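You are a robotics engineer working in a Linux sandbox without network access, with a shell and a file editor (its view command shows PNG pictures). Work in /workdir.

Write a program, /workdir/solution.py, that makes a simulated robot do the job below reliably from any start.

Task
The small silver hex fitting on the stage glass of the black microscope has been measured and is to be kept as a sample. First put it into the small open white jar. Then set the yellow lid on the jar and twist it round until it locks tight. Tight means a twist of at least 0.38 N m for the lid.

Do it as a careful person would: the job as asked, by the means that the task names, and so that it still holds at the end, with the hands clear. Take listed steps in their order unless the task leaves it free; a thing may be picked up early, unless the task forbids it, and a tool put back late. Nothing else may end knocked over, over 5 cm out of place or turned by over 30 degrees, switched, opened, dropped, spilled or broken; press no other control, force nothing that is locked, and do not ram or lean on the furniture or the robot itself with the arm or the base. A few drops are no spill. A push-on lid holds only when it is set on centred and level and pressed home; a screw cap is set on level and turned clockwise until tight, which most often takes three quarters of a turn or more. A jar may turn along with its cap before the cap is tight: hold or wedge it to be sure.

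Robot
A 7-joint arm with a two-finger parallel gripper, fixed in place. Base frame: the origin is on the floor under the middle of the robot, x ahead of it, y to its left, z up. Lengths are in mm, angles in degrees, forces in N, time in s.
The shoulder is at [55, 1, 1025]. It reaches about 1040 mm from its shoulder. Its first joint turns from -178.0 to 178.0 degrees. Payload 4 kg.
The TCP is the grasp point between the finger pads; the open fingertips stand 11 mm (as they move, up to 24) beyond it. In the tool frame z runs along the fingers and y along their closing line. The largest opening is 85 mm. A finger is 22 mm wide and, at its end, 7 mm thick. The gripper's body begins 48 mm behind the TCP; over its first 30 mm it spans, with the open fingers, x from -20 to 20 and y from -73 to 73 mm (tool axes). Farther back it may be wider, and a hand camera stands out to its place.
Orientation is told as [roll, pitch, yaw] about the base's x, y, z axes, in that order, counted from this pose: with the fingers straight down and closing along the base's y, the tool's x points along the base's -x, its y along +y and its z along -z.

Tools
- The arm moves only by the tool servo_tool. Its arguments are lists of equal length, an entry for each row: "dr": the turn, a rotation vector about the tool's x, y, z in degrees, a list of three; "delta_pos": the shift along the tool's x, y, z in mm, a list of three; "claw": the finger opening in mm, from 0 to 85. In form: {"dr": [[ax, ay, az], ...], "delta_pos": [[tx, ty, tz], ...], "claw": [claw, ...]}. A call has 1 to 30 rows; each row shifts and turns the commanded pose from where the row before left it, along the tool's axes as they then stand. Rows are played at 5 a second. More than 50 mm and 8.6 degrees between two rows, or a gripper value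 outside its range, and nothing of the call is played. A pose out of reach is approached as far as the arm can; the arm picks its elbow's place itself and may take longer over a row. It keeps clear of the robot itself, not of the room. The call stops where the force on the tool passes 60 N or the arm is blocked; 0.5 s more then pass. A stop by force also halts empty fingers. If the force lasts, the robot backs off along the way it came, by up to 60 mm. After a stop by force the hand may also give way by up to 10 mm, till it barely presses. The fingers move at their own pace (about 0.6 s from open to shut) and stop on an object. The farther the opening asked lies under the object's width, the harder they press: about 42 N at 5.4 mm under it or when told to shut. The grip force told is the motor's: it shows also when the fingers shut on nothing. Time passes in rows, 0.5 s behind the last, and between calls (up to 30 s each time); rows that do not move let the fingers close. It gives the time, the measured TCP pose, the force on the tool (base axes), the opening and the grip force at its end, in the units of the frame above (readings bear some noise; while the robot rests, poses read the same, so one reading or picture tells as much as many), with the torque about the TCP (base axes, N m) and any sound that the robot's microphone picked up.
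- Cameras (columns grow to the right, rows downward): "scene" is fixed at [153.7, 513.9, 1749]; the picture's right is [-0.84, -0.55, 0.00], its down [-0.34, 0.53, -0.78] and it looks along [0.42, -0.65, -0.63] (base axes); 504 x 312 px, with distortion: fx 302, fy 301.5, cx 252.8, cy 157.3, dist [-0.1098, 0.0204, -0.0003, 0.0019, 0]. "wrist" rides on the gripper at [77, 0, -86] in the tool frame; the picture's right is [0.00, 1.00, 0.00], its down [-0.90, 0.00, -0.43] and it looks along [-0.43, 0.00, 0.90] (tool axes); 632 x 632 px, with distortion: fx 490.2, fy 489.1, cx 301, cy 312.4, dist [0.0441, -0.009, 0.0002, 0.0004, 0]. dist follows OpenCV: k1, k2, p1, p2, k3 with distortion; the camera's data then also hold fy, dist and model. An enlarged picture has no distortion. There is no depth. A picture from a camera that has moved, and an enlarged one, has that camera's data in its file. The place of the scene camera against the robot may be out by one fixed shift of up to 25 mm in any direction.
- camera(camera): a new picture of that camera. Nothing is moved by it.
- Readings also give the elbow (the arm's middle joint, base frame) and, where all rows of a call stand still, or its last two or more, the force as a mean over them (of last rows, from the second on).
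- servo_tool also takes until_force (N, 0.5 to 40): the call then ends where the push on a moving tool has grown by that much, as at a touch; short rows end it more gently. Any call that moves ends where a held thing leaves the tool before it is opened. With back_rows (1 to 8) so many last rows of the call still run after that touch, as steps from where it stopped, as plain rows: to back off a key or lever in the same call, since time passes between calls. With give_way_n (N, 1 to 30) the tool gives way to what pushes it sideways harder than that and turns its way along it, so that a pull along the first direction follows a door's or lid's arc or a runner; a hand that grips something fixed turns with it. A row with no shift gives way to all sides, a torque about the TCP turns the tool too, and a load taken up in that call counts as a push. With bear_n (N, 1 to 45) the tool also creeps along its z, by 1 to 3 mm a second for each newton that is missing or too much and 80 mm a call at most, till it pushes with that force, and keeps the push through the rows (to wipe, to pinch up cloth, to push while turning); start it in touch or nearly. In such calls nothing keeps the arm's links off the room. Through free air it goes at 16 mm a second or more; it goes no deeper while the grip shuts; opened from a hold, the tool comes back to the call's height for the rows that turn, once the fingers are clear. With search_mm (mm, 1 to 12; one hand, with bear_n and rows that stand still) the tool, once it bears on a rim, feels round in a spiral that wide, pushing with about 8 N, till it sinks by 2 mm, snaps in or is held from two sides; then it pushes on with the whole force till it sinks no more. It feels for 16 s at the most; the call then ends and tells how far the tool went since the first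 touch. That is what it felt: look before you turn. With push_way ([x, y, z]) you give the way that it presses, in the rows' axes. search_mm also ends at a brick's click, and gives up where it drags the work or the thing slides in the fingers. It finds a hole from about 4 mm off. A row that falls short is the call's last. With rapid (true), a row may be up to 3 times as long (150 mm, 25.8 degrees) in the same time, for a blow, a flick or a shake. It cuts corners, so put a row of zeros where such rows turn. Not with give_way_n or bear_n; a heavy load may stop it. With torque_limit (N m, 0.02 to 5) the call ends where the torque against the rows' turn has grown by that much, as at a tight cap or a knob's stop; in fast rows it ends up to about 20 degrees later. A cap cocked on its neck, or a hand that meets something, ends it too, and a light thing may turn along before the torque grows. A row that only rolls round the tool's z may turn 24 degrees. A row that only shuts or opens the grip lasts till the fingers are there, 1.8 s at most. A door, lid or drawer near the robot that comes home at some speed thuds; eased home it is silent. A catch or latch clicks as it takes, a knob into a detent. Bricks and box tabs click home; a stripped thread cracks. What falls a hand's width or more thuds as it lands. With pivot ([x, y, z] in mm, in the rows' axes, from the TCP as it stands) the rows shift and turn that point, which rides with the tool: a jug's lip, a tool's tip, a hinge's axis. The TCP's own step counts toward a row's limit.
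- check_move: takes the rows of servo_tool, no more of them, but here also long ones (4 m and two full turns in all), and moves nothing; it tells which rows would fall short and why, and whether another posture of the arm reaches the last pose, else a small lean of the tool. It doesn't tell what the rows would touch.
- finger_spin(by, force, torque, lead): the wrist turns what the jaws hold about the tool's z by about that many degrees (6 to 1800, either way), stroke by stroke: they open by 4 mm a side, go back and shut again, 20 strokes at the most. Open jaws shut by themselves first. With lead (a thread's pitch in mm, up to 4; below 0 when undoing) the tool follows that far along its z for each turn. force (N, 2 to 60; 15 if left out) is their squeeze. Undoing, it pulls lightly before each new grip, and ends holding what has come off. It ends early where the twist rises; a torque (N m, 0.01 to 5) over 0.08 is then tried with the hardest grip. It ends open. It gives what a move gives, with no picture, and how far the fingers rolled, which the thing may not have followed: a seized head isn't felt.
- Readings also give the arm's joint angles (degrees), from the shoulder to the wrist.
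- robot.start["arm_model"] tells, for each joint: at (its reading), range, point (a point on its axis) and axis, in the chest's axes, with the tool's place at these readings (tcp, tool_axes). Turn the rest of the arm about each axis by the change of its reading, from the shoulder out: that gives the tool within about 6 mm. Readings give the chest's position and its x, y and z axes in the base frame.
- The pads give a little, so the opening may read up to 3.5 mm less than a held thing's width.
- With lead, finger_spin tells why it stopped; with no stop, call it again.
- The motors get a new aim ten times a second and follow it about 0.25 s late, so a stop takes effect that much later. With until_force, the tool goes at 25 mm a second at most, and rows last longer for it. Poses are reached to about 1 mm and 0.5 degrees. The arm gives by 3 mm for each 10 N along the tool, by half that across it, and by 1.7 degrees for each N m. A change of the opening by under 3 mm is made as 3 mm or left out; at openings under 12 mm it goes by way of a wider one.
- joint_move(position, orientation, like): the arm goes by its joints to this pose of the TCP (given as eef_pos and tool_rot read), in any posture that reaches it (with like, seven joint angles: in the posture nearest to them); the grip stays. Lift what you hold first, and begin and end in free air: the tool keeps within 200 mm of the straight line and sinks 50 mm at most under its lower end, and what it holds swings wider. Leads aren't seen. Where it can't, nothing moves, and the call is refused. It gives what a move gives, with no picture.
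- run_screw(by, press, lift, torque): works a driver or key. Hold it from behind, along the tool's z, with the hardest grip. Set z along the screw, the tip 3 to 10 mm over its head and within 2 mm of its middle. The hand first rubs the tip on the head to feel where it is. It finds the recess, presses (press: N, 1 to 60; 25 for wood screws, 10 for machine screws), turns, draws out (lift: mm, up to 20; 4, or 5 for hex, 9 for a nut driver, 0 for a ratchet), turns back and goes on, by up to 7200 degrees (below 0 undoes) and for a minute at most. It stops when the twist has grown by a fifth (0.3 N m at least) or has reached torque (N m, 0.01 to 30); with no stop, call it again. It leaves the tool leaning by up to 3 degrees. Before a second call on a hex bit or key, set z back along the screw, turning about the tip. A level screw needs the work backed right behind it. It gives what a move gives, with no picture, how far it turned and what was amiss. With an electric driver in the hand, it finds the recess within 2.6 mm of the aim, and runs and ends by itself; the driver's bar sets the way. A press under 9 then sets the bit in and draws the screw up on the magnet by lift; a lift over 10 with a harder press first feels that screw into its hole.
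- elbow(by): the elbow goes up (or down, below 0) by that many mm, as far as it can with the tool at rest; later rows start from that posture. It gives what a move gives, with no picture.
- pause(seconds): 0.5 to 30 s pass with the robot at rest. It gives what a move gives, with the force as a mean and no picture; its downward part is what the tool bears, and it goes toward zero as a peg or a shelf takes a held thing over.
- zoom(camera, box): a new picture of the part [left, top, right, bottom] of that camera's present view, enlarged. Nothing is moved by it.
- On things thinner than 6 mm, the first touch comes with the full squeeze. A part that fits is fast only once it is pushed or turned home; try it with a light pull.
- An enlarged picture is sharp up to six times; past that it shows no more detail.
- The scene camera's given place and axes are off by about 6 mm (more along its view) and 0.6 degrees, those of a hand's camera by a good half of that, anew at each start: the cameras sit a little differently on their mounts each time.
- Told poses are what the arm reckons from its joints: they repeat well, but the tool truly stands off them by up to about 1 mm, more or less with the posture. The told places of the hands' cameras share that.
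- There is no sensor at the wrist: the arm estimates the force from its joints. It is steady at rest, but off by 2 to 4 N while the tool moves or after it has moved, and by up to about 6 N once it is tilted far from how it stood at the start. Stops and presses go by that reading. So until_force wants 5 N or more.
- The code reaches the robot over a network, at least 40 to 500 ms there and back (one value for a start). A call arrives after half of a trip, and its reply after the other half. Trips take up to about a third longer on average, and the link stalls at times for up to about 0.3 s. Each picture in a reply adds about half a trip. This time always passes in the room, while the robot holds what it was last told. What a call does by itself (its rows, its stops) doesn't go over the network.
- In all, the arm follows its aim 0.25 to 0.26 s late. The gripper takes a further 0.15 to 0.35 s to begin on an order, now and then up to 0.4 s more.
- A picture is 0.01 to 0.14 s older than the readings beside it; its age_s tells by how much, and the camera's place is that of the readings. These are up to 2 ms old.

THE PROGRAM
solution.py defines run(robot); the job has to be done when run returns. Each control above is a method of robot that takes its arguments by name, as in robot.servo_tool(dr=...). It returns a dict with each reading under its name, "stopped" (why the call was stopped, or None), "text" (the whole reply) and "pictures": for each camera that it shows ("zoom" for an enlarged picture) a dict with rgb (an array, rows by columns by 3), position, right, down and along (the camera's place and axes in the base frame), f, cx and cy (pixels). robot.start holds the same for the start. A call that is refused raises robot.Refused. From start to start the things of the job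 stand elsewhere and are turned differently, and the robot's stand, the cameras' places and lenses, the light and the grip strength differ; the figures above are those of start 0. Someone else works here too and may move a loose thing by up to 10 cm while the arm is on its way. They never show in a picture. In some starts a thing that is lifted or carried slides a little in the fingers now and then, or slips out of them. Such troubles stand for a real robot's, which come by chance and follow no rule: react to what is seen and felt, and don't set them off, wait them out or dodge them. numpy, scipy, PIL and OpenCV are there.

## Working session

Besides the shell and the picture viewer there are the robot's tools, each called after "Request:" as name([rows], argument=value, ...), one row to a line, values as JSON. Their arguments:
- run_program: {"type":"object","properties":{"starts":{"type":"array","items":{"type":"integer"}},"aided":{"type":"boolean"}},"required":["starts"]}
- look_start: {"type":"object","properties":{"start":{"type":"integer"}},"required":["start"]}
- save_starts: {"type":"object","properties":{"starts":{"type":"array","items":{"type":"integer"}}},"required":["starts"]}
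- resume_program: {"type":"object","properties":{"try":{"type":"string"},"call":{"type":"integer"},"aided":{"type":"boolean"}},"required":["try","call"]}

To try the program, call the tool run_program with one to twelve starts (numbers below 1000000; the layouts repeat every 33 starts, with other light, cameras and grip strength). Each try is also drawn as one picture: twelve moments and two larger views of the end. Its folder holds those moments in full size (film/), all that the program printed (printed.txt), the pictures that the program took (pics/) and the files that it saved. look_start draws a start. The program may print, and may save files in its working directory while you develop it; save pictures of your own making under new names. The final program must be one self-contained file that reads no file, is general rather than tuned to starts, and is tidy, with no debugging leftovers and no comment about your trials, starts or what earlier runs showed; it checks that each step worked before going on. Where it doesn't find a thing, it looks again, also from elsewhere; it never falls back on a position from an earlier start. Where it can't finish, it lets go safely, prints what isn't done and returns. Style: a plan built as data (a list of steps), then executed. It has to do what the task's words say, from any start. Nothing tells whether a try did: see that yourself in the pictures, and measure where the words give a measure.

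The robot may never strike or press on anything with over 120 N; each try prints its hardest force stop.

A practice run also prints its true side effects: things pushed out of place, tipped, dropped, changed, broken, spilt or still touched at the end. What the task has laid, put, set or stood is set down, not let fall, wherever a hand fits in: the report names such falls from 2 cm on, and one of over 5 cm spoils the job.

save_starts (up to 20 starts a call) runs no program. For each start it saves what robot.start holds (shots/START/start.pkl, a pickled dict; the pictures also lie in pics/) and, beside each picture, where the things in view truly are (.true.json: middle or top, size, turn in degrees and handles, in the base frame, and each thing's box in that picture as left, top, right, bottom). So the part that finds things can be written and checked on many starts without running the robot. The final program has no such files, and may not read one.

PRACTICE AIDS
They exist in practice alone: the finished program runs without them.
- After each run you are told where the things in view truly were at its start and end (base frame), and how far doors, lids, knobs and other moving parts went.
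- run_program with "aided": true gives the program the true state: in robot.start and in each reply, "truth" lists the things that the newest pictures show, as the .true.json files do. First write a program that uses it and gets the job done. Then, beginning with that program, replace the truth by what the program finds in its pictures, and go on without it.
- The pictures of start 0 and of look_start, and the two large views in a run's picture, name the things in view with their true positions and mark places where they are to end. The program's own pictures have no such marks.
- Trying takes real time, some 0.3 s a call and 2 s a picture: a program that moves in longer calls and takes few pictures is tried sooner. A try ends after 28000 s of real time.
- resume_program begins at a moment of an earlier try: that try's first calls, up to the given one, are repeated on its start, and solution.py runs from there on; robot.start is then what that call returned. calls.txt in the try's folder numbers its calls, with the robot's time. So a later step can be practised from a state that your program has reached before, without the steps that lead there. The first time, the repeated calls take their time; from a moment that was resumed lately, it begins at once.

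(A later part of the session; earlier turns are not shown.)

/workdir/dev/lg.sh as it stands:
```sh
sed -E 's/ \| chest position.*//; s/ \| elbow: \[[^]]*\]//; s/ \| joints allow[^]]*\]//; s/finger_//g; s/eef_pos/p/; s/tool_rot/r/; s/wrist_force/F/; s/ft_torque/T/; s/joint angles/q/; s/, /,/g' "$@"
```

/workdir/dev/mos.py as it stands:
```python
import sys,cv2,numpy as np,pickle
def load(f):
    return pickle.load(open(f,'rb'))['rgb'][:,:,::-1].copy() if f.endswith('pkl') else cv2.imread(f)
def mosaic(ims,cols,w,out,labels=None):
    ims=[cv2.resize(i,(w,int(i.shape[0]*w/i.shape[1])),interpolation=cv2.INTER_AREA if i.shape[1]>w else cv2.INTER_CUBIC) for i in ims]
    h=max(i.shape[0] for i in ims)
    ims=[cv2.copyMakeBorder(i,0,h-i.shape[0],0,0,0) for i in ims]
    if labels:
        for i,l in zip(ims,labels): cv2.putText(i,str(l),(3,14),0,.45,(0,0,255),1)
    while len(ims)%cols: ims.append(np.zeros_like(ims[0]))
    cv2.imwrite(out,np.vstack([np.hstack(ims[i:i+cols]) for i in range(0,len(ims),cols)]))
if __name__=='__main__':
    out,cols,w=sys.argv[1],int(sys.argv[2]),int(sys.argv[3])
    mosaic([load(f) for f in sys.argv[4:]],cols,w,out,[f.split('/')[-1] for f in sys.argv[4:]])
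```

Request:
run_program(starts=[0], aided=true)

```text
start 0: the program ran to its end; ended at 193 s after 146 calls; force stops 1, the hardest at 63 N; side effects: none; picture: runs/026_start0/film.png
truly, at the start (base frame, mm): hex fitting middle [668.0, -235.0, 1155.0], turned 179.0 degrees; yellow-lidded specimen jar middle [479.0, 144.0, 943.0], turned 160.0 degrees; measuring microscope lamp dial middle [541.0, -90.0, 978.0], turned to 180.0 degrees (shut 0.0, open 180.0); lid middle [550.0, 220.0, 921.0], turned -90.0 degrees; measuring microscope stage middle [690.0, -201.0, 1114.0], slid to 0.0 (shut -20.0, open 20.0); measuring microscope cross slide middle [689.0, -200.0, 1062.0], slid to 0.0 (shut -20.0, open 20.0)
truly, at the end (base frame, mm): yellow-lidded specimen jar middle [506.0, 137.0, 943.0], turned 179.0 degrees; lid middle [506.0, 137.0, 971.0], turned -97.0 degrees; measuring microscope lamp dial middle [541.0, -90.0, 978.0], turned to 180.0 degrees (shut 0.0, open 180.0); third counter unit shallow drawer middle [630.0, 155.0, 766.0], slid to 0.0 (shut 0.0, open 394.0); micrometer case middle [650.0, 420.0, 926.0], turned -90.0 degrees; outside micrometer middle [650.0, 415.0, 935.0], turned -90.0 degrees; measuring microscope cross slide middle [689.0, -200.0, 1062.0], slid to 0.0 (shut -20.0, open 20.0); measuring microscope stage middle [690.0, -201.0, 1114.0], slid to 0.0 (shut -20.0, open 20.0); instrument case middle [900.0, 140.0, 944.0], turned -90.0 degrees; instrument case middle [850.0, 340.0, 927.0], turned -93.0 degrees
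truly, parts that move: measuring microscope lamp dial turns from 0 (shut) to 180 (open) degrees: 180 at the start, 180 to 180 on the way, 180 at the end; measuring microscope stage slides from -20 (shut) to 20 (open) mm: 0 at the start, 0 to 0 on the way, 0 at the end; measuring microscope cross slide slides from -20 (shut) to 20 (open) mm: 0 at the start, 0 to 0 on the way, 0 at the end; measuring microscope head slides from 0 (shut) to 40 (open) mm: 10 at the start, 10 to 10 on the way, 10 at the end; measuring microscope front feed screw turns from -3600 (shut) to 3600 (open) degrees: 0 at the start, 0 to 0 on the way, 0 at the end; third counter unit shallow drawer slides from 0 (shut) to 394 (open) mm: 0 at the start, 0 to 0 on the way, 0 at the end; measuring microscope side feed screw turns from -3600 (shut) to 3600 (open) degrees: 0 at the start, 0 to 0 on the way, 0 at the end; fourth counter unit shallow drawer slides from 0 (shut) to 394 (open) mm: 0 at the start, 0 to 0 on the way, 0 at the end
```

```bash
cd /workdir; cat runs/026_start0/log.txt | cut -c1-230
```

```text
start fit[668, -235, 1155]y179t0 jar[479, 144, 943]y160t0 lid[550, 220, 921]y-90t0
1 t1 servo move<find_microscope [ 370.5   43.8 1200.6] h-179.9 t0.2 r0.0 F [ 0.4 -0.6  1.3] Tz -0.07 g 85.1 0.0 q [-106  -23  -74   76  -23  109 -155] 
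2 t10 joint swing<swing<find_microscope [ 416.9  -95.9 1299.9] h-14.9 t65.0 r-0.2 F [ 0.3 -0.8 -1.1] Tz 0.11 g 85.1 0.3 q [-14 -32   1 113   0  34   0] 
3 t11 servo rest<find_microscope [ 417.   -95.9 1299.9] h-14.9 t65.0 r-0.2 F [ 0.3 -0.9 -1.2] Tz 0.12 g 85.1 0.0 q [-14 -32   1 113   0  34   0] 
4 PIC 0 find_microscope | fit[668, -235, 1155]y179t0 jar[479, 144, 943]y160t0
    find_glass (array([ 694.3, -203.2,    0. ]), np.float64(-0.2)) [0.69, 0.6, 0.11, 0.34] 0.3s
5 t12 joint swing<swing<find_microscope [ 411.8 -113.1 1300.2] h-17.7 t69.2 r0.0 F [-0.9 -1.2 -0.6] Tz 0.15 g 85.1 0.1 q [-18 -34   0 117  -1  27   2] 
6 t13 servo rest<find_microscope [ 411.9 -113.  1299.9] h-17.7 t69.2 r0.0 F [ 0.  -0.8 -0.4] Tz 0.05 g 85.1 0.1 q [-18 -34   0 117  -1  27   2] 
7 PIC 1 find_microscope | fit[668, -235, 1155]y179t0 jar[479, 144, 943]y160t0
    find_glass (array([ 695., -202.,    0.]), np.float64(-0.1)) [0.7, 0.6, 0.1, 0.34] 0.3s
8 t18 joint swing<swing<go [ 441.6  184.1 1153.5] h5.6 t49.9 r0.4 F [-0.1 -2.1 -0.6] Tz 0.26 g 85.1 0.1 q [ 44 -12  -3 117  47  44 -67] 
9 t19 servo rest<survey_counter [ 441.7  184.1 1153.8] h5.6 t49.9 r0.3 F [-0.6 -2.  -1.4] Tz 0.24 g 85.1 0.1 q [ 44 -12  -3 117  46  44 -67] 
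10 PIC 2 survey_counter | fit[668, -235, 1155]y179t0 jar[479, 144, 943]y160t0 lid[550, 220, 921]y-90t0
11 t22 joint swing<swing<go [ 537.2  238.2 1094. ] h-39.3 t35.0 r0.2 F [-0.2 -1.2  0.9] Tz 0.02 g 85.1 0.1 q [ 46  25   0  75  36  79 -92] 
12 t23 servo rest<survey_counter [ 537.1  237.9 1094.5] h-39.3 t35.0 r0.2 F [-0.2 -1.2  1. ] Tz 0.01 g 85.1 0.0 q [ 46  25   0  75  36  79 -92] 
13 PIC 3 survey_counter | fit[668, -235, 1155]y179t0 jar[479, 144, 943]y160t0 lid[550, 220, 921]y-90t0
14 t29 joint swing<swing<go [ 593.8  200.7 1065.7] h20.6 t9.8 r0.1 F [-1.4 -0.4  0.2] Tz 0.0 g 85.1 0.1 q [20 29 -2 65  1 76 -1] 
15 t30 servo rest<survey_counter [ 593.7  200.9 1065.5] h20.6 t9.8 r0.1 F [-1.5 -0.4  0.3] Tz 0.0 g 85.1 0.0 q [20 29 -2 65  1 76 -1] 
16 PIC 4 survey_counter | fit[668, -235, 1155]y179t0 jar[479, 144, 943]y160t0 lid[550, 220, 921]y-90t0
17 t34 joint swing<swing<go [ 586.3  200.8 1104.9] h80.4 t15.0 r0.2 F [ 0.3 -0.9 -0.5] Tz 0.01 g 85.1 0.1 q [ 13  30   0  57 -14  87  67] 
18 t35 servo rest<survey_counter [ 586.3  200.9 1104.8] h80.5 t15.0 r0.1 F [ 0.4 -1.  -0.6] Tz 0.02 g 85.1 0.1 q [ 13  30   0  57 -14  87  67] 
19 PIC 5 survey_counter | fit[668, -235, 1155]y179t0 jar[479, 144, 943]y160t0 lid[550, 220, 921]y-90t0
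20 t45 joint swing<swing<go [ 573.5  148.1 1097.9] h-104.4 t0.1 r0.0 F [-1.4 -0.9  1.5] Tz -0.11 g 85.1 0.0 q [  17   32    2   54   -1   94 -120] 
21 t46 servo rest<survey_counter [ 573.5  148.2 1097.7] h-104.4 t0.1 r0.0 F [-1.4 -0.9  1.5] Tz -0.1 g 85.1 0.0 q [  17   32    2   54   -1   94 -120] 
22 PIC 6 survey_counter | fit[668, -235, 1155]y179t0 jar[479, 144, 943]y160t0 lid[550, 220, 921]y-90t0
    mount_error [-3.   0.3  1.8 -0.   0.1  0.4] [10.0, 1628.0, 0.24] 0.5s
    find_lid [551.  220.4 921.5] [0.56, 0.48] 0.0s
    find_jar [479.1 145.1 972. ] [0.72, 0.8] 0.2s
23 t61 joint swing<swing<go [ 598.3 -112.6 1250.1] h-42.4 t65.2 r-0.1 F [ 0.3 -0.3 -0.4] Tz -0.18 g 85.1 0.1 q [   7    4   -6   97 -112  -54   93] 
24 t62 servo rest<views<find_fitting [ 598.3 -112.8 1250.1] h-42.4 t65.2 r-0.1 F [ 0.3 -0.3 -0.4] Tz -0.17 g 85.1 0.2 q [   7    4   -6   97 -112  -54   93] 
25 PIC 7 views<find_fitting<take_fitting<bottle_fitting | fit[668, -235, 1155]y179t0 jar[479, 144, 943]y160t0
    find_glass (array([ 689.4, -203. ,    0. ]), np.float64(-0.6)) [0.56, 0.6, 0.26, 0.48] 0.2s
    find_standing_fitting (array([ 668. , -235.8, 1140. ]), 'axis', array([0., 0.])) [0.23] 0.5s
26 t65 joint swing<swing<go [ 559.8 -141.2 1201.2] h-41.4 t65.2 r-0.1 F [ 1.  -0.4  0.2] Tz 0.02 g 85.1 0.1 q [   4    0   -4  111 -104  -46   83] 
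27 t66 servo move<take_fitting<bottle_fitting [ 620.5 -193.7 1176.2] h-40.9 t64.8 r0.1 F [-1.1 -0.4 -0.5] Tz -0.08 g 45.3 0.1 q [ -1   9   1 106 -99 -35  82] 
28 t67 servo rest<take_fitting<bottle_fitting [ 620.  -193.7 1176.2] h-40.8 t64.8 r0.1 F [ 0.1 -1.  -0.2] Tz -0.09 g 45.3 0.0 q [ -1   9   1 106 -99 -35  82] 
29 PIC 8 take_fitting<bottle_fitting | fit[668, -235, 1155]y179t0 jar[479, 144, 943]y160t0
    find_standing_fitting (array([ 668.7, -236.3, 1140. ]), 'axis', array([0., 0.])) [0.24] 0.1s
30 t70 servo move<settle<take_fitting [ 658.2 -227.8 1170.7] h-41.5 t64.8 r0.2 F [ 1.4  0.5 -1.1] Tz -0.17 g 45.3 0.0 q [  -1   14    7  100 -101  -30   85] 
31 t70 servo move<settle<take_fitting [ 659.3 -226.7 1172.9] h-41.0 t65.3 r-0.1 F [ 0.7 -0.9 -0.3] Tz -0.1 g 45.3 0.1 q [  0  14   8 101 -99 -29  83] 
32 t71 servo move<settle<take_fitting [ 658.3 -227.7 1169.8] h-41.2 t64.8 r-0.3 F [ 0.  -0.9 -0.2] Tz -0.02 g 45.3 0.0 q [  -1   14    7  101 -100  -29   84] 
33 t73 servo grip<take<take_fitting [ 658.  -228.1 1172.6] h-41.2 t65.0 r-0.2 F [-0.2 -1.4  2. ] Tz -0.16 g 20.0 41.7 q [  -1   14    7  100 -100  -29   84] 
34 t74 servo move<take_fitting<bottle_fitting [ 658.3 -226.7 1181.8] h-41.1 t64.7 r-0.2 F [ 0.4 -1.6 -0.4] Tz 0.04 g 20.0 41.4 q [  -1   14    7   99 -104  -30   88] 
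35 t75 servo rest<take_fitting<bottle_fitting [ 658.1 -226.9 1182.3] h-41.2 t64.7 r-0.3 F [-0.1 -1.7 -0.3] Tz 0.08 g 20.0 42.1 q [  -1   13    7   99 -104  -30   88] 
36 PIC 9 take_fitting<bottle_fitting | fit[668, -235, 1165]y-172t1 jar[479, 144, 943]y160t0
    find_held_fitting (array([ 674.4, -239.9, 1146.3]), 'axis', array([-7.3,  6.3])) [0.27] 0.5s
37 t76 servo move<bottle_fitting [ 604.7 -180.6 1194.3] h-41.1 t64.8 r-0.3 F [ 1.  -0.8 -0.5] Tz -0.14 g 20.0 41.5 q [   4    6    4  106 -104  -37   86] 
38 t81 servo move<bottle_fitting [ 455.2  165.8 1037.1] h-41.1 t64.7 r0.3 F [-0.1 -1.  -0.9] Tz 0.14 g 20.0 41.5 q [  46   28  -23  111 -112  -89   38] 
39 t82 servo rest<bottle_fitting [ 455.1  165.8 1038.1] h-41.1 t64.6 r0.3 F [-0.3 -1.3 -1.2] Tz 0.18 g 20.0 41.5 q [  46   28  -23  111 -112  -89   38] 
40 PIC 10 bottle_fitting | fit[465, 158, 1021]y-172t0 jar[479, 144, 943]y160t0 lid[550, 220, 921]y-90t0
    find_held_fitting (array([ 471.3,  152.4, 1001.3]), 'axis', array([-6.9,  6.6])) [0.27] 0.5s
    find_jar [477.  146.4 972. ] [0.59, 0.42] 0.0s
41 t84 servo move<settle<bottle_fitting [ 465.9  155.7 1019.6] h-41.3 t55.4 r-0.6 F [ 0.  -0.3 -0.3] Tz 0.03 g 20.0 42.3 q [  39   25  -24  111 -115  -80   43] 
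42 t84 servo move<settle<bottle_fitting [ 465.2  155.7 1020.3] h-41.2 t54.6 r0.2 F [-0.5 -0.3 -0.9] Tz -0.02 g 20.0 41.6 q [  38   24  -24  110 -116  -80   45] 
43 t85 servo move<settle<bottle_fitting [ 465.1  155.1 1019. ] h-41.2 t55.3 r-0.1 F [-0.4 -0.3 -0.4] Tz 0.0 g 20.0 41.6 q [  39   25  -24  111 -115  -80   44] 
44 t86 servo rest<bottle_fitting [ 465.2  155.3 1019.5] h-41.3 t55.2 r-0.2 F [-0.4 -0.2 -1.1] Tz -0.02 g 20.0 41.7 q [  39   25  -24  111 -115  -80   44] 
45 PIC 11 bottle_fitting | fit[473, 150, 1000]y-172t10 jar[479, 144, 943]y160t0 lid[550, 220, 921]y-90t0
    find_held_fitting (array([471.8, 150.7, 985.5]), 'axis', array([ 7.3, -6.4])) [0.27] 0.4s
46 t88 servo move<settle<bottle_fitting [ 465.8  154.6 1010.2] h-40.8 t65.0 r0.0 F [-0.3 -0.6  0.3] Tz 0.01 g 20.0 42.0 q [  45   31  -21  114 -109  -86   33] 
47 t89 servo feel<bottle_fitting [ 465.8  154.5 1004.2] h-40.9 t64.9 r0.0 F [ 0.  -0.3  0.8] Tz -0.03 g 20.0 41.8 q [  45   32  -21  114 -109  -86   32] stopped in row 6: the force on the tool changed by as much as was asked; the 
48 t90 servo move<bottle_fitting [ 465.9  153.8 1028.8] h-40.9 t64.8 r0.0 F [ 0.6 -0.2 -2. ] Tz -0.14 g 20.0 41.7 q [  44   28  -21  113 -110  -87   36] 
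49 t91 servo move<bottle_fitting [ 451.9  169.3 1039.3] h-40.9 t64.8 r-0.0 F [ 0.4 -0.3 -1.8] Tz -0.07 g 20.0 41.7 q [  47   28  -22  111 -112  -89   37] 
50 t92 servo rest<bottle_fitting [ 451.9  169.3 1039. ] h-40.9 t64.9 r0.0 F [ 0.4 -0.2 -1.7] Tz -0.07 g 20.0 41.6 q [  47   28  -22  111 -112  -89   37] 
51 PIC 12 bottle_fitting | fit[462, 162, 1022]y-172t0 jar[479, 144, 943]y160t0 lid[550, 220, 921]y-90t0
    find_held_fitting (array([ 462.5,  161.2, 1007.5]), 'axis', array([0.2, 0.1])) [0.26] 0.5s
    find_jar [484.  141.1 972. ] [0.62, 0.36] 0.0s
52 t94 servo move<settle<bottle_fitting [ 473.2  148.2 1012.2] h-41.0 t65.0 r-0.4 F [ 0.2  0.4 -0.9] Tz -0.12 g 20.0 41.8 q [  44   30  -20  114 -108  -85   34] 
53 t95 servo move<settle<bottle_fitting [ 473.1  150.2 1011.9] h-41.0 t65.0 r-0.4 F [ 0.  -0.7 -1.2] Tz -0.01 g 20.0 41.8 q [  44   30  -20  114 -108  -85   34] 
54 t95 servo move<settle<bottle_fitting [ 474.   149.3 1010.5] h-41.0 t64.8 r0.1 F [ 1.2  0.1 -1.3] Tz -0.18 g 20.0 41.8 q [  44   31  -20  114 -108  -85   34] 
55 t96 servo rest<bottle_fitting [ 474.   149.3 1010.7] h-41.1 t64.9 r0.1 F [ 1.1  0.  -1.3] Tz -0.15 g 20.0 41.5 q [  44   31  -20  114 -108  -85   34] 
56 PIC 13 bottle_fitting | fit[484, 142, 993]y-172t0 jar[479, 144, 943]y160t0 lid[550, 220, 921]y-90t0
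    find_held_fitting (array([484.9, 140.8, 977.9]), 'axis', array([0.2, 0.1])) [0.28] 0.4s
57 t98 servo move<settle<bottle_fitting [ 472.3  149.4 1011.5] h-40.5 t65.0 r-0.4 F [ 0.5 -0.7 -1.3] Tz -0.08 g 20.0 41.8 q [  44   30  -20  115 -108  -85   33] 
58 t99 servo move<settle<bottle_fitting [ 473.2  149.7 1010. ] h-41.4 t65.3 r0.2 F [ 1.4  0.  -1.4] Tz -0.25 g 20.0 41.8 q [  44   31  -20  114 -109  -85   34] 
59 t100 servo move<settle<bottle_fitting [ 473.1  149.5 1010.9] h-40.8 t64.6 r-0.4 F [ 0.8 -1.1 -1.3] Tz -0.12 g 20.0 41.6 q [  44   30  -20  114 -108  -84   34] 
60 t102 servo feel<bottle_fitting [ 473.5  149.1 1004.3] h-40.9 t65.0 r-0.6 F [ 1.3 -0.6  0.4] Tz -0.13 g 20.0 41.6 q [  44   31  -20  115 -108  -84   32] stopped in row 7: the force on the tool changed by as much as was asked; th
61 t102 servo move<bottle_fitting [ 473.7  149.3 1029.2] h-40.9 t64.8 r-0.1 F [ 0.5  0.  -0.2] Tz -0.19 g 20.0 41.7 q [  44   28  -20  113 -109  -85   37] 
62 t103 servo move<bottle_fitting [ 458.2  163.1 1039. ] h-40.9 t64.8 r-0.2 F [ 0.8 -1.1 -2. ] Tz -0.27 g 20.0 42.2 q [  46   28  -21  112 -112  -88   38] 
63 t104 servo rest<bottle_fitting [ 458.   163.1 1040. ] h-40.9 t64.9 r-0.1 F [ 0.2 -1.5 -2.1] Tz -0.18 g 20.0 41.9 q [  46   28  -21  112 -112  -88   38] 
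64 PIC 14 bottle_fitting | fit[468, 156, 1023]y-172t0 jar[479, 144, 943]y160t0 lid[550, 220, 921]y-90t0
    find_held_fitting (array([ 468.7,  155. , 1007.4]), 'axis', array([ 0.1, -0. ])) [0.28] 0.5s
    find_jar [478.6 143.3 972. ] [0.78, 0.42] 0.0s
65 t106 servo move<settle<bottle_fitting [ 467.6  151.6 1011.7] h-40.9 t65.0 r-0.0 F [ 0.8 -0.6 -0.9] Tz -0.14 g 20.0 41.8 q [  45   30  -20  114 -109  -85   34] 
66 t107 servo move<settle<bottle_fitting [ 468.2  151.5 1013. ] h-40.9 t64.9 r-0.1 F [ 0.6 -0.1  0.3] Tz -0.17 g 20.0 41.8 q [  45   30  -20  114 -109  -85   34] 
67 t108 servo rest<bottle_fitting [ 468.2  151.6 1012.8] h-40.9 t64.9 r-0.1 F [ 0.7 -0.1  0.3] Tz -0.17 g 20.0 41.6 q [  45   30  -20  114 -109  -85   34] 
68 PIC 15 bottle_fitting | fit[478, 144, 995]y-172t0 jar[479, 144, 943]y160t0 lid[550, 220, 921]y-90t0
    find_held_fitting (array([479.2, 143.2, 980. ]), 'axis', array([ 0.1, -0. ])) [0.27] 0.5s
69 t109 servo move<settle<bottle_fitting [ 467.9  152.1 1011.4] h-40.8 t64.9 r-0.1 F [ 1.6 -1.2  0.1] Tz -0.07 g 20.0 41.6 q [  45   30  -20  114 -109  -85   33] 
70 t110 servo move<settle<bottle_fitting [ 467.3  151.4 1010.2] h-40.9 t65.0 r-0.5 F [ 0.  -1.8 -0.7] Tz 0.17 g 20.0 41.8 q [  45   30  -20  115 -109  -85   33] 
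71 t111 servo move<settle<bottle_fitting [ 467.4  151.9 1011.2] h-41.4 t64.8 r-0.1 F [ 0.3 -0.3 -1.3] Tz -0.05 g 20.0 41.8 q [  45   30  -20  114 -110  -85   34] 
72 t113 servo feel<bottle_fitting [467.9 151.6 995.7] h-41.3 t64.9 r-0.0 F [ 0.5 -1.8 -0.1] Tz 0.18 g 20.0 41.9 q [  45   32  -20  115 -109  -85   31] 
73 t114 servo grip<release<bottle_fitting [467.9 151.6 995.7] h-41.4 t64.8 r-0.0 F [ 0.5 -1.8  0.8] Tz 0.18 g 31.5 0.0 q [  45   32  -20  115 -109  -85   31] 
74 t115 servo move<bottle_fitting [ 467.4  151.9 1065.9] h-41.4 t64.7 r-0.1 F [ 0.7 -0.4 -1. ] Tz -0.2 g 31.5 0.1 q [  44   24  -21  110 -112  -88   43] 
76 t117 servo move<carry<go [ 466.7  152.  1219.8] h-41.3 t64.7 r-0.1 F [ 0.3 -1.1 -1.6] Tz -0.16 g 62.8 0.1 q [  43   13  -21   93 -114  -97   69] 
77 t125 joint swing<swing<go [ 565.    21.5 1156.9] h27.6 t56.1 r3.7 F [-1.   0.8  1.4] Tz -0.02 g 67.2 0.0 q [  0  -1  18 113 -62  39  88] stops so far: 1, the hardest at 63 N stopped: the force on the tool passed its limit at 63
78 t131 joint swing<swing<go [ 499.3  150.2 1219.7] h19.0 t0.1 r0.0 F [ 0.7 -0.9  1.4] Tz -0.16 g 68.3 0.1 q [ 19  24   1  43   0 113   1] stops so far: 1, the hardest at 63 N
80 t133 servo move<carry<go [ 498.9  150.2 1035.3] h18.9 t0.0 r0.0 F [ 0.8 -0.6  2.3] Tz -0.17 g 62.3 0.1 q [19 22  0 81  0 77  0] stops so far: 1, the hardest at 63 N
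81 t134 servo rest<bottle_fitting [ 498.8  150.2 1035.6] h18.9 t0.1 r0.0 F [ 0.9 -0.6  2.2] Tz -0.16 g 62.3 0.0 q [19 22  0 81  0 77  0] stops so far: 1, the hardest at 63 N
82 PIC 16 bottle_fitting | fit[506, 139, 930]y-87t99 jar[505, 137, 943]y179t0 lid[550, 220, 921]y-90t0
    find_jar None [0.25, 0.07] 0.0s
    find_jar [505.9 136.8 972. ] [1.14, 0.8] 0.1s
83 t135 joint swing<swing<go [ 510.1  202.3 1029.6] h24.3 t0.1 r0.0 F [ 0.8 -1.2  0.2] Tz -0.01 g 62.3 0.0 q [23 26 -2 75  1 78  0] stops so far: 1, the hardest at 63 N
84 t136 servo rest<take_lid<set_lid_on [ 510.   202.  1030.1] h24.3 t0.1 r-0.1 F [ 1.1 -1.8  0.1] Tz 0.0 g 62.3 0.0 q [23 26 -2 75  1 78  0] stops so far: 1, the hardest at 63 N
85 PIC 17 take_lid<set_lid_on | fit[506, 139, 930]y-87t99 jar[505, 137, 943]y179t0 lid[550, 220, 921]y-90t0
    find_lid [551.5 219.3 921.5] [0.8, 0.68] 0.0s
86 t137 servo move<take_lid<set_lid_on [552.5 219.  974.6] h24.3 t0.1 r-0.1 F [ 0.5 -0.7  2.1] Tz 0.08 g 62.3 0.1 q [23 34 -2 72  1 74  0] stops so far: 1, the hardest at 63 N
87 t138 servo rest<take_lid<set_lid_on [552.  218.8 975. ] h24.2 t0.1 r-0.1 F [ 0.3 -0.7  1.9] Tz 0.08 g 62.3 0.0 q [23 34 -2 72  1 74  0] stops so far: 1, the hardest at 63 N
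88 PIC 18 take_lid<set_lid_on | fit[506, 139, 930]y-87t99 jar[505, 137, 943]y179t0 lid[550, 220, 921]y-90t0
89 t140 servo move<settle<take_lid [551.4 219.6 935.7] h24.2 t0.1 r-0.1 F [ 0.2 -1.2  1.6] Tz 0.04 g 62.3 0.1 q [23 36 -2 76  1 68  0] stops so far: 1, the hardest at 63 N
90 t142 servo grip<take<take_lid [551.4 219.4 936.2] h24.2 t0.1 r0.1 F [ 0.1 -0.8  0.9] Tz 0.01 g 47.1 41.5 q [23 36 -2 76  1 68 -1] stops so far: 1, the hardest at 63 N
91 t144 servo move<take_lid<set_lid_on [ 550.4  219.7 1030.2] h24.2 t0.2 r0.1 F [ 1.3 -0.8 -0.5] Tz -0.12 g 47.1 42.0 q [23 33 -2 64  1 83 -1] stops so far: 1, the hardest at 63 N
93 t145 servo move<carry<set_lid_on [ 462.8  123.4 1028.9] h16.6 t0.4 r0.0 F [ 0.3 -1.  -0.1] Tz -0.08 g 47.1 41.3 q [17 16  0 90  0 73  0] stops so far: 1, the hardest at 63 N
94 t146 servo rest<set_lid_on [ 463.3  123.9 1029. ] h16.7 t0.3 r0.1 F [ 0.  -0.6  0.4] Tz -0.06 g 47.1 42.2 q [17 16  0 90  0 73  0] stops so far: 1, the hardest at 63 N
95 PIC 19 set_lid_on | fit[506, 139, 930]y-87t99 jar[505, 137, 943]y179t0 lid[463, 124, 1015]y-98t0 REL 83
    find_held_lid (array([ 462.3,  123.5, 1014.1]), 'axis', array([-0.2, -0.1])) [0.45] 0.2s
    find_jar [505.1 136.2 972. ] [1.26, 0.8] 0.0s
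96 t148 servo move<settle<set_lid_on [ 506.7  137.2 1000.1] h16.8 t0.1 r0.1 F [ 0.6 -1.   1.3] Tz 0.03 g 47.1 41.8 q [18 24  2 85 -1 72  0] stops so far: 1, the hardest at 63 N
97 t148 servo move<settle<set_lid_on [ 505.2  136.2 1001.1] h16.7 t0.1 r0.1 F [ 1.2 -1.5  1.2] Tz 0.02 g 47.1 41.7 q [18 23  2 85 -1 71  0] stops so far: 1, the hardest at 63 N
98 t149 servo move<settle<set_lid_on [ 506.2  136.9 1000. ] h16.7 t0.1 r0.1 F [ 0.8 -0.7  1.6] Tz 0.11 g 47.1 41.5 q [18 24  2 85 -1 71  0] stops so far: 1, the hardest at 63 N
99 t150 servo rest<set_lid_on [ 506.2  136.8 1000.2] h16.7 t0.1 r0.1 F [ 0.8 -0.7  1.6] Tz 0.11 g 47.1 41.9 q [18 24  2 85 -1 71  0] stops so far: 1, the hardest at 63 N
100 PIC 20 set_lid_on | fit[506, 139, 930]y-87t99 jar[505, 137, 943]y179t0 lid[505, 136, 986]y-97t0 REL 84
    find_held_lid (array([504.3, 136.1, 983.5]), 'axis', array([3.9, 1.2])) [0.42] 0.2s
101 t151 servo move<settle<set_lid_on [ 506.2  136.9 1000.4] h16.7 t4.6 r0.1 F [0.1 0.3 1. ] Tz 0.09 g 47.1 41.4 q [18 20  2 90 -1 65  0] stops so far: 1, the hardest at 63 N
102 t153 servo feel<set_lid_on [505.6 136.5 995. ] h16.7 t4.5 r0.1 F [ 0.5 -0.2  2. ] Tz 0.2 g 47.1 41.4 q [18 21  2 91 -1 64  0] stops so far: 1, the hardest at 63 N stopped in row 5: the force on the tool changed by as much as w
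103 t154 servo move<set_lid_on [ 505.8  137.  1024.9] h16.7 t4.5 r0.1 F [ 0.2 -0.1  0.2] Tz 0.11 g 47.1 42.2 q [18 19  2 87  0 69  0] stops so far: 1, the hardest at 63 N
105 t154 servo move<carry<set_lid_on [ 462.4  122.1 1030.5] h17.1 t0.3 r-0.1 F [ 0.3 -1.   0.6] Tz -0.07 g 47.1 42.2 q [18 16  1 90  0 74  1] stops so far: 1, the hardest at 63 N
106 t156 servo rest<set_lid_on [ 462.8  122.  1030.4] h17.1 t0.4 r0.0 F [ 0.9 -0.7 -0.4] Tz -0.07 g 47.1 41.7 q [18 17  1 90  0 74  1] stops so far: 1, the hardest at 63 N
107 PIC 21 set_lid_on | fit[506, 139, 930]y-87t99 jar[505, 137, 943]y179t0 lid[462, 122, 1016]y-97t0 REL 84
    find_held_lid (array([ 461.4,  121.5, 1014.5]), 'axis', array([2.4, 0.6])) [0.48] 0.2s
    find_jar [505.4 136.3 972. ] [1.22, 0.8] 0.0s
108 t157 servo move<settle<set_lid_on [ 506.3  137.3 1001.6] h17.1 t2.4 r-0.0 F [-1.3 -0.6 -0.3] Tz -0.1 g 47.1 41.6 q [18 22  1 87 -1 68  1] stops so far: 1, the hardest at 63 N
109 t158 servo move<settle<set_lid_on [ 505.1  136.7 1001.7] h17.1 t2.0 r0.1 F [-0.9 -1.   0.4] Tz -0.1 g 47.1 41.6 q [18 22  1 87  0 69  0] stops so far: 1, the hardest at 63 N
110 t158 servo move<settle<set_lid_on [ 506.9  136.1 1001.4] h17.0 t2.0 r0.1 F [-0.1 -1.   1.5] Tz -0.12 g 47.1 41.6 q [18 22  1 87  0 69  1] stops so far: 1, the hardest at 63 N
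111 t159 servo rest<set_lid_on [ 506.7  136.2 1001.5] h17.1 t2.0 r0.1 F [-0.1 -1.   1.4] Tz -0.11 g 47.1 42.0 q [18 22  1 87  0 69  1] stops so far: 1, the hardest at 63 N
112 PIC 22 set_lid_on | fit[506, 139, 930]y-87t99 jar[505, 137, 943]y179t0 lid[506, 136, 987]y-97t2 REL 84
    find_held_lid (array([505.4, 135.7, 984.5]), 'axis', array([2. , 0.6])) [0.42] 0.2s
113 t160 servo move<settle<set_lid_on [505.5 137.  999.6] h17.0 t4.4 r0.3 F [ 1.  -1.8 -0.1] Tz 0.01 g 47.1 41.6 q [18 21  1 90  0 65  0] stops so far: 1, the hardest at 63 N
114 t161 servo move<settle<set_lid_on [ 507.2  136.3 1000.3] h17.0 t3.7 r-0.1 F [ 1.2 -0.1  0.5] Tz 0.01 g 47.1 41.4 q [18 21  1 89 -1 66  1] stops so far: 1, the hardest at 63 N
115 t162 servo move<settle<set_lid_on [ 504.9  137.  1001.8] h17.5 t4.3 r0.3 F [ 0.7 -0.6  1.1] Tz 0.0 g 47.1 41.5 q [18 20  1 90  0 65  1] stops so far: 1, the hardest at 63 N
116 t164 servo feel<set_lid_on [505.3 137.2 994.1] h17.5 t4.3 r0.3 F [-0.4 -0.9  0.4] Tz 0.01 g 47.1 41.3 q [18 21  1 91  0 64  1] stops so far: 1, the hardest at 63 N stopped in row 6: the force on the tool changed by as much as 
117 t164 servo move<set_lid_on [ 505.5  136.1 1024.9] h17.5 t4.3 r0.3 F [-0.2 -0.3  0.5] Tz -0.12 g 47.1 42.0 q [18 20  1 87  0 69  1] stops so far: 1, the hardest at 63 N
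119 t166 servo move<carry<set_lid_on [ 462.   123.5 1030.2] h17.0 t0.3 r-0.3 F [1.  0.  0.5] Tz 0.02 g 47.1 41.7 q [17 16  1 90 -1 74  1] stops so far: 1, the hardest at 63 N
120 t166 servo rest<set_lid_on [ 462.3  123.8 1029.9] h17.0 t0.3 r-0.3 F [1.4 0.1 0. ] Tz 0.01 g 47.1 41.8 q [18 16  1 90 -1 74  1] stops so far: 1, the hardest at 63 N
121 PIC 23 set_lid_on | fit[506, 139, 930]y-87t99 jar[505, 137, 943]y179t0 lid[462, 124, 1016]y-97t0 REL 84
    find_held_lid (array([ 460.2,  123.2, 1012.8]), 'axis', array([4.1, 0.8])) [0.44] 0.2s
    find_jar [505.2 136.3 972. ] [1.31, 0.8] 0.0s
122 t168 servo move<settle<set_lid_on [ 506.3  136.3 1002.2] h16.9 t4.0 r0.0 F [ 0.1 -1.1  1. ] Tz -0.1 g 47.1 41.9 q [18 21  1 89  0 66  0] stops so far: 1, the hardest at 63 N
123 t169 servo move<settle<set_lid_on [ 505.8  136.5 1003.8] h16.9 t4.2 r0.5 F [ 0.3 -0.4  0.6] Tz -0.14 g 47.1 41.4 q [18 21  1 89  0 66  0] stops so far: 1, the hardest at 63 N
124 t169 servo move<settle<set_lid_on [ 506.   136.5 1002.2] h16.9 t4.1 r-0.0 F [-0.1 -0.8  0.6] Tz -0.03 g 47.1 42.0 q [18 21  1 89  0 66  0] stops so far: 1, the hardest at 63 N
125 t170 servo rest<set_lid_on [ 505.9  136.6 1002.1] h16.9 t4.1 r-0.0 F [-0.1 -0.9  0.5] Tz -0.03 g 47.1 41.8 q [18 21  1 89  0 66  0] stops so far: 1, the hardest at 63 N
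126 PIC 24 set_lid_on | fit[506, 139, 930]y-87t99 jar[505, 137, 943]y179t0 lid[506, 137, 988]y-97t4 REL 84
    find_held_lid (array([505.2, 136.3, 985.5]), 'axis', array([ 0. , -0.1])) [0.41] 0.2s
127 t171 servo move<settle<set_lid_on [505.7 136.6 999.8] h16.9 t4.0 r0.0 F [-0.2 -1.1  0.9] Tz -0.01 g 47.1 41.7 q [18 21  1 90  0 66  0] stops so far: 1, the hardest at 63 N
128 t173 servo feel<set_lid_on [506.4 136.8 995. ] h16.9 t4.0 r0.0 F [ 0.3 -0.2  2.4] Tz 0.12 g 47.1 41.5 q [18 21  1 90  0 65  0] stops so far: 1, the hardest at 63 N stopped in row 5: the force on the tool changed by as much as 
129 t174 servo move<set_lid_on [ 506.3  136.9 1025. ] h16.9 t4.1 r-0.0 F [ 0.8 -0.9  0.8] Tz 0.06 g 47.1 41.5 q [18 20  1 86  0 70  0] stops so far: 1, the hardest at 63 N
131 t175 servo move<carry<set_lid_on [ 461.9  122.3 1029.6] h17.3 t0.1 r0.1 F [-0.1  0.4  0.6] Tz -0.07 g 47.1 42.1 q [17 16  1 90  0 73  1] stops so far: 1, the hardest at 63 N
132 t176 servo rest<set_lid_on [ 461.7  122.7 1029.5] h17.4 t0.2 r0.2 F [ 0.3 -0.1  0.2] Tz -0.05 g 47.1 41.4 q [17 16  1 90  0 73  1] stops so far: 1, the hardest at 63 N
133 PIC 25 set_lid_on | fit[506, 139, 930]y-87t99 jar[505, 137, 943]y179t0 lid[461, 123, 1015]y-97t0 REL 84
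    find_held_lid (array([ 460.4,  122.2, 1013.6]), 'axis', array([2. , 0.7])) [0.46] 0.2s
    find_jar [505.3 136.2 972. ] [1.23, 0.8] 0.0s
134 t177 servo move<settle<set_lid_on [ 506.7  137.  1001.1] h17.4 t2.3 r-0.0 F [ 0.3 -1.2  1. ] Tz 0.09 g 47.1 41.6 q [17 22  1 87  0 68  1] stops so far: 1, the hardest at 63 N
135 t178 servo move<settle<set_lid_on [ 505.8  136.2 1002.3] h17.4 t1.9 r0.1 F [ 0.7 -1.1  0.4] Tz -0.04 g 47.1 41.5 q [17 22  1 87  0 69  1] stops so far: 1, the hardest at 63 N
136 t179 servo move<settle<set_lid_on [ 505.8  136.1 1000.8] h17.4 t1.9 r0.1 F [-0.5 -1.   1.1] Tz 0.01 g 47.1 41.5 q [17 22  1 87  0 69  1] stops so far: 1, the hardest at 63 N
137 t180 servo rest<set_lid_on [ 505.8  136.1 1001. ] h17.4 t1.9 r0.1 F [-0.4 -1.2  1. ] Tz 0.01 g 47.1 42.0 q [17 22  1 87  0 69  1] stops so far: 1, the hardest at 63 N
138 PIC 26 set_lid_on | fit[506, 139, 930]y-87t99 jar[505, 137, 943]y179t0 lid[506, 136, 987]y-97t2 REL 84
    find_held_lid (array([504.5, 135.6, 984. ]), 'axis', array([2.1, 0.7])) [0.43] 0.3s
139 t181 servo move<settle<set_lid_on [ 506.   136.5 1001.1] h17.3 t4.5 r-0.1 F [ 0.2 -1.6  1. ] Tz -0.02 g 47.1 41.4 q [17 20  1 90  0 65  1] stops so far: 1, the hardest at 63 N
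140 t182 servo move<settle<set_lid_on [506.3 136.6 999.7] h17.3 t4.0 r0.0 F [-0.3 -1.6  1.5] Tz 0.06 g 47.1 41.8 q [17 21  1 89  0 66  1] stops so far: 1, the hardest at 63 N
141 t183 servo move<settle<set_lid_on [ 506.5  136.6 1001.2] h17.3 t4.1 r0.0 F [ 0.1 -0.6  0.9] Tz -0.07 g 47.1 42.0 q [17 21  1 89  0 66  1] stops so far: 1, the hardest at 63 N
142 t185 servo feel<set_lid_on [506.1 136.4 994.9] h17.3 t4.0 r0.0 F [ 0.1 -1.2  2.6] Tz -0.06 g 47.1 41.4 q [17 21  1 90  0 65  1] stops so far: 1, the hardest at 63 N stopped in row 7: the force on the tool changed by as much as
143 t186 servo move<set_lid_on [ 505.6  136.5 1025.3] h17.3 t4.1 r0.0 F [ 0.4 -1.   0.7] Tz -0.22 g 47.1 41.3 q [17 20  0 86  0 70  1] stops so far: 1, the hardest at 63 N
set the lid on the jar: the lid does not go over the jar's neck
144 t190 servo feel<let_go [506.5 136.8 995. ] h17.3 t4.0 r0.0 F [-0.3 -0.8  2.5] Tz -0.02 g 47.1 41.5 q [17 21  0 90  0 65  1] stops so far: 1, the hardest at 63 N stopped in row 18: the force on the tool changed by as much as wa
145 t191 servo grip<release<let_go [506.5 136.8 994.9] h17.3 t4.0 r0.0 F [-0.1 -0.8  1.4] Tz -0.01 g 63.2 0.0 q [17 21  0 90  0 65  1] stops so far: 1, the hardest at 63 N
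146 t193 servo let_go [ 477.6  127.7 1024.4] h17.3 t4.1 r0.0 F [ 0.4 -0.7 -0.1] Tz -0.02 g 63.2 0.1 q [17 16  0 92  0 68  1] stops so far: 1, the hardest at 63 N
Not done: set the lid on the jar; run the lid down its thread; twist the lid tight; put the jar back
```

View /workdir/runs/026_start0/film.png

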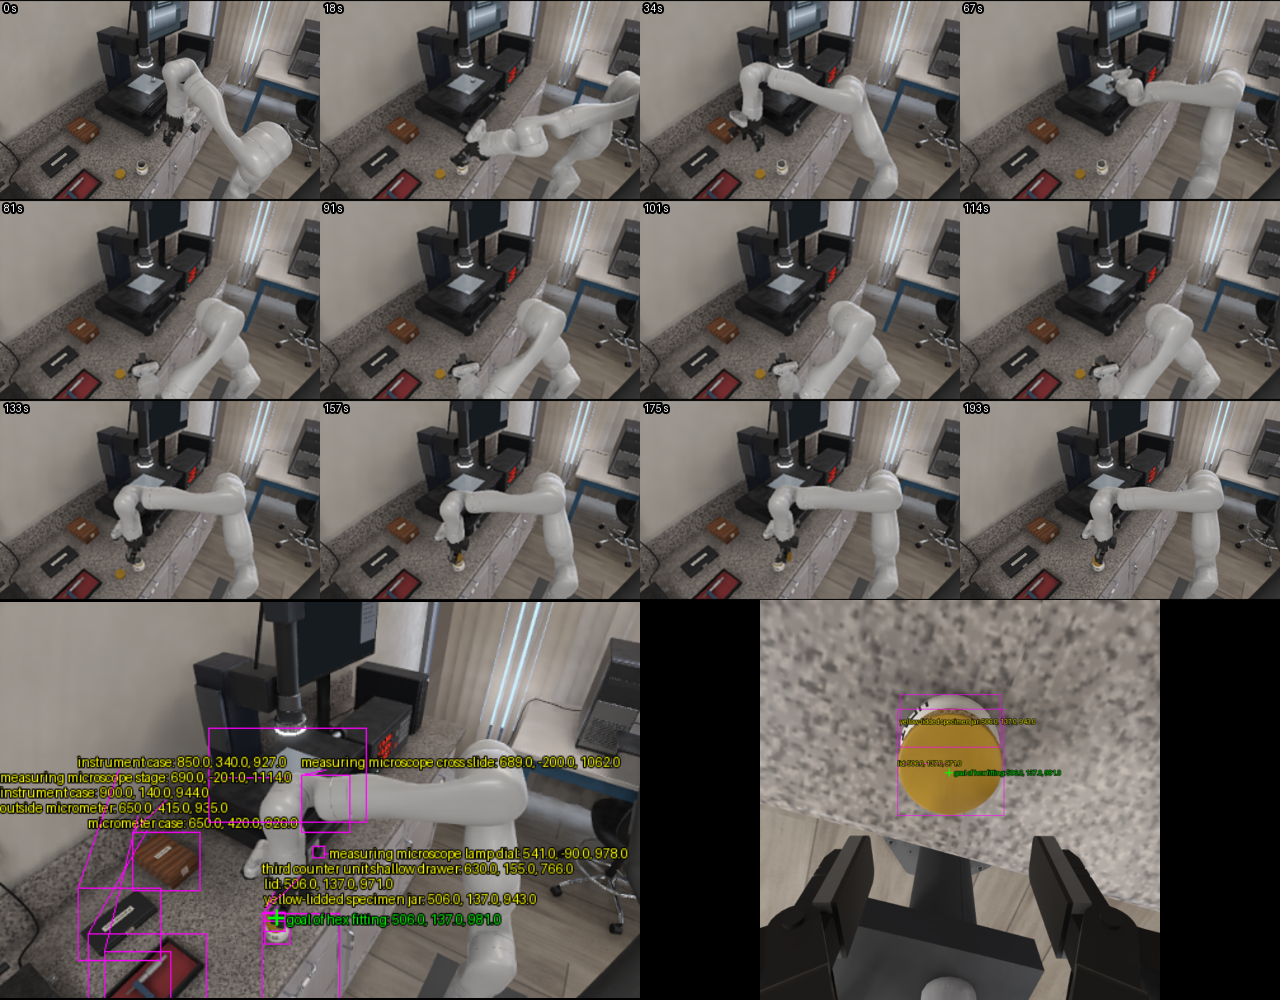

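```bash
cd /workdir && cat > dev/pv.py <<'E'
# pv.py run idx... : mosaic of logged pictures
import sys,pickle,glob,cv2
sys.path.insert(0,'/workdir/dev')
from mos import mosaic
r=glob.glob(f'/workdir/runs/*{sys.argv[1]}')[-1]
pics,T=pickle.load(open(r+'/pics.pkl','rb'))
idx=[int(i) for i in sys.argv[2:]] or range(len(pics))
n=len(idx); cols=min(n,4 if n<=12 else 6); w=min(632,1700//cols)
mosaic([pics[i]['pic']['rgb'][:,:,::-1].copy() for i in idx],cols,w,'/workdir/pics/m.png',[f"{i} {pics[i]['tag'][:22]}" for i in idx])
E
python dev/pv.py 026_start0 8 9 10 11 15 16 19 20
```

```text
(no output)
```

View /workdir/pics/m.png

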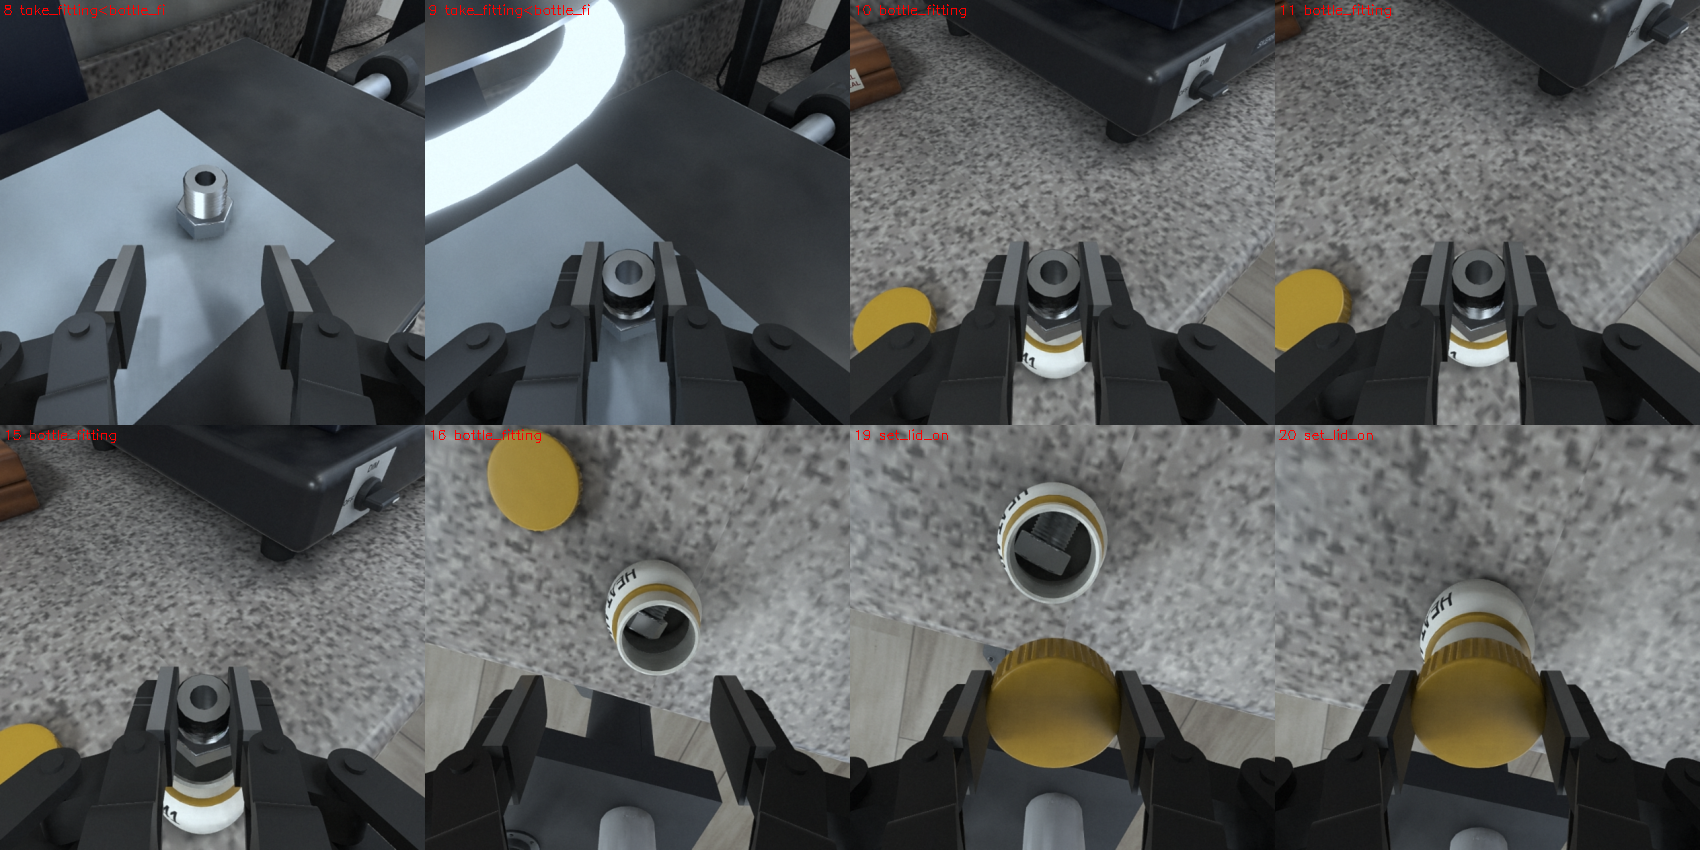

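```bash
cd /workdir && for r in 006 007 008 009; do echo "## $r"; grep -h "^\[(" runs/${r}_start0/log.txt | cut -c1-260; done; grep -h "finger_gap" runs/008_start0/log.txt | sh dev/lg.sh | cut -c1-150 | head -8
```

```text
## 006
## 007
## 008
[('hex fitting', [731.0, -194.0, 1155.0], 178.0, 0, [1140.0, 1170.0], None), ('yellow-lidded specimen jar', [479.0, 144.0, 943.0], 160.0, 0, [914.0, 972.0], None), ('lid', [550.0, 220.0, 921.0], -90.0, 0, [914.0, 929.0], None)]
[('hex fitting', [731.0, -194.0, 1155.0], 178.0, 0, [1140.0, 1170.0], None), ('yellow-lidded specimen jar', [479.0, 144.0, 943.0], 160.0, 0, [914.0, 972.0], None), ('lid', [550.0, 220.0, 921.0], -90.0, 0, [914.0, 929.0], None)]
[('hex fitting', [731.0, -194.0, 1155.0], 178.0, 0, [1140.0, 1170.0], None), ('yellow-lidded specimen jar', [479.0, 144.0, 943.0], 160.0, 0, [914.0, 972.0], None), ('lid', [550.0, 220.0, 921.0], -90.0, 0, [914.0, 929.0], None)]
[('hex fitting', [731.0, -194.0, 1155.0], 178.0, 0, [1140.0, 1170.0], None), ('yellow-lidded specimen jar', [479.0, 145.0, 943.0], 160.0, 0, [914.0, 972.0], None), ('lid', [550.0, 220.0, 921.0], -90.0, 0, [914.0, 929.0], None)]
[('hex fitting', [731.0, -194.0, 1155.0], 178.0, 0, [1140.0, 1170.0], None), ('yellow-lidded specimen jar', [497.0, 293.0, 941.0], 153.0, 103, [906.0, 976.0], None), ('lid', [552.0, 221.0, 1010.0], -90.0, 0, [1003.0, 1018.0], None)]
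[('hex fitting', [731.0, -194.0, 1155.0], 178.0, 0, [1140.0, 1170.0], None), ('yellow-lidded specimen jar', [502.0, 310.0, 941.0], -129.0, 103, [896.0, 985.0], None), ('lid', [478.0, 145.0, 995.0], 10.0, 1, [987.0, 1002.0], None)]
## 009
[('hex', [668.0, -235.0, 1155.0], 179.0, 0, [1140.0, 1170.0], None), ('yel', [479.0, 144.0, 943.0], 160.0, 0, [914.0, 972.0], None), ('lid', [550.0, 220.0, 921.0], -90.0, 0, [914.0, 929.0], None)]
[('hex', [668.0, -235.0, 1155.0], 179.0, 0, [1140.0, 1170.0], None), ('yel', [479.0, 144.0, 943.0], 160.0, 0, [914.0, 972.0], None)]
[('hex', [629.0, 79.0, 1172.0], -180.0, 1, [1157.0, 1187.0], None), ('yel', [479.0, 144.0, 943.0], 160.0, 0, [914.0, 972.0], None)]
t: 8.3 | p: [360.2,39.9,1150.2] | r: [-0.1,10.2,-174.9] | F: [-1.0,-1.3,1.3] | T: [0.14,-0.24,-0.05] | gap: 85.1 | force: 0.1 | q: [5.1,-9.0,-2.0,96.3
t: 12.5 | p: [549.1,-203.6,1197.5] | r: [-0.1,62.0,165.1] | F: [-0.7,0.0,-1.0] | T: [-0.07,-0.11,-0.06] | gap: 85.1 | force: 0.1 | q: [-23.5,-5.1,6.8,
t: 13.6 | p: [611.2,-219.8,1176.4] | r: [-0.1,61.9,165.0] | F: [-0.2,-0.9,-0.8] | T: [-0.02,-0.19,0.07] | gap: 45.3 | force: 0.0 | q: [-21.2,4.5,7.0,1
t: 16.1 | p: [655.9,-231.7,1171.3] | r: [-0.1,61.9,164.6] | F: [-0.4,-0.9,0.3] | T: [-0.21,-0.07,0.08] | gap: 45.3 | force: 0.1 | q: [-24.0,10.7,2.1,1
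t: 17.6 | p: [655.8,-231.6,1172.0] | r: [0.0,61.9,164.7] | F: [-1.4,0.0,-1.1] | mean force: [-1.16,-0.22,-0.75] | T: [-0.21,-0.35,-0.11] | gap: 0.0 | 
t: 18.4 | p: [655.6,-231.6,1180.5] | r: [0.7,62.3,165.7] | F: [0.2,0.6,-0.5] | T: [-0.12,-0.19,-0.23] | gap: 0.0 | force: 30.3 | q: [-23.4,10.2,3.2,10
t: 19.5 | p: [597.5,-215.6,1180.1] | r: [0.0,61.9,165.1] | F: [-0.6,-1.4,-1.1] | T: [0.13,-0.12,0.05] | gap: 0.0 | force: 31.1 | q: [-26.5,2.5,1.8,109
t: 25.2 | p: [561.6,100.1,1202.2] | r: [-0.2,62.1,164.5] | F: [0.5,-1.6,-0.8] | T: [0.09,-0.07,0.14] | gap: 0.0 | force: 30.7 | q: [94.1,54.9,128.8,11
```

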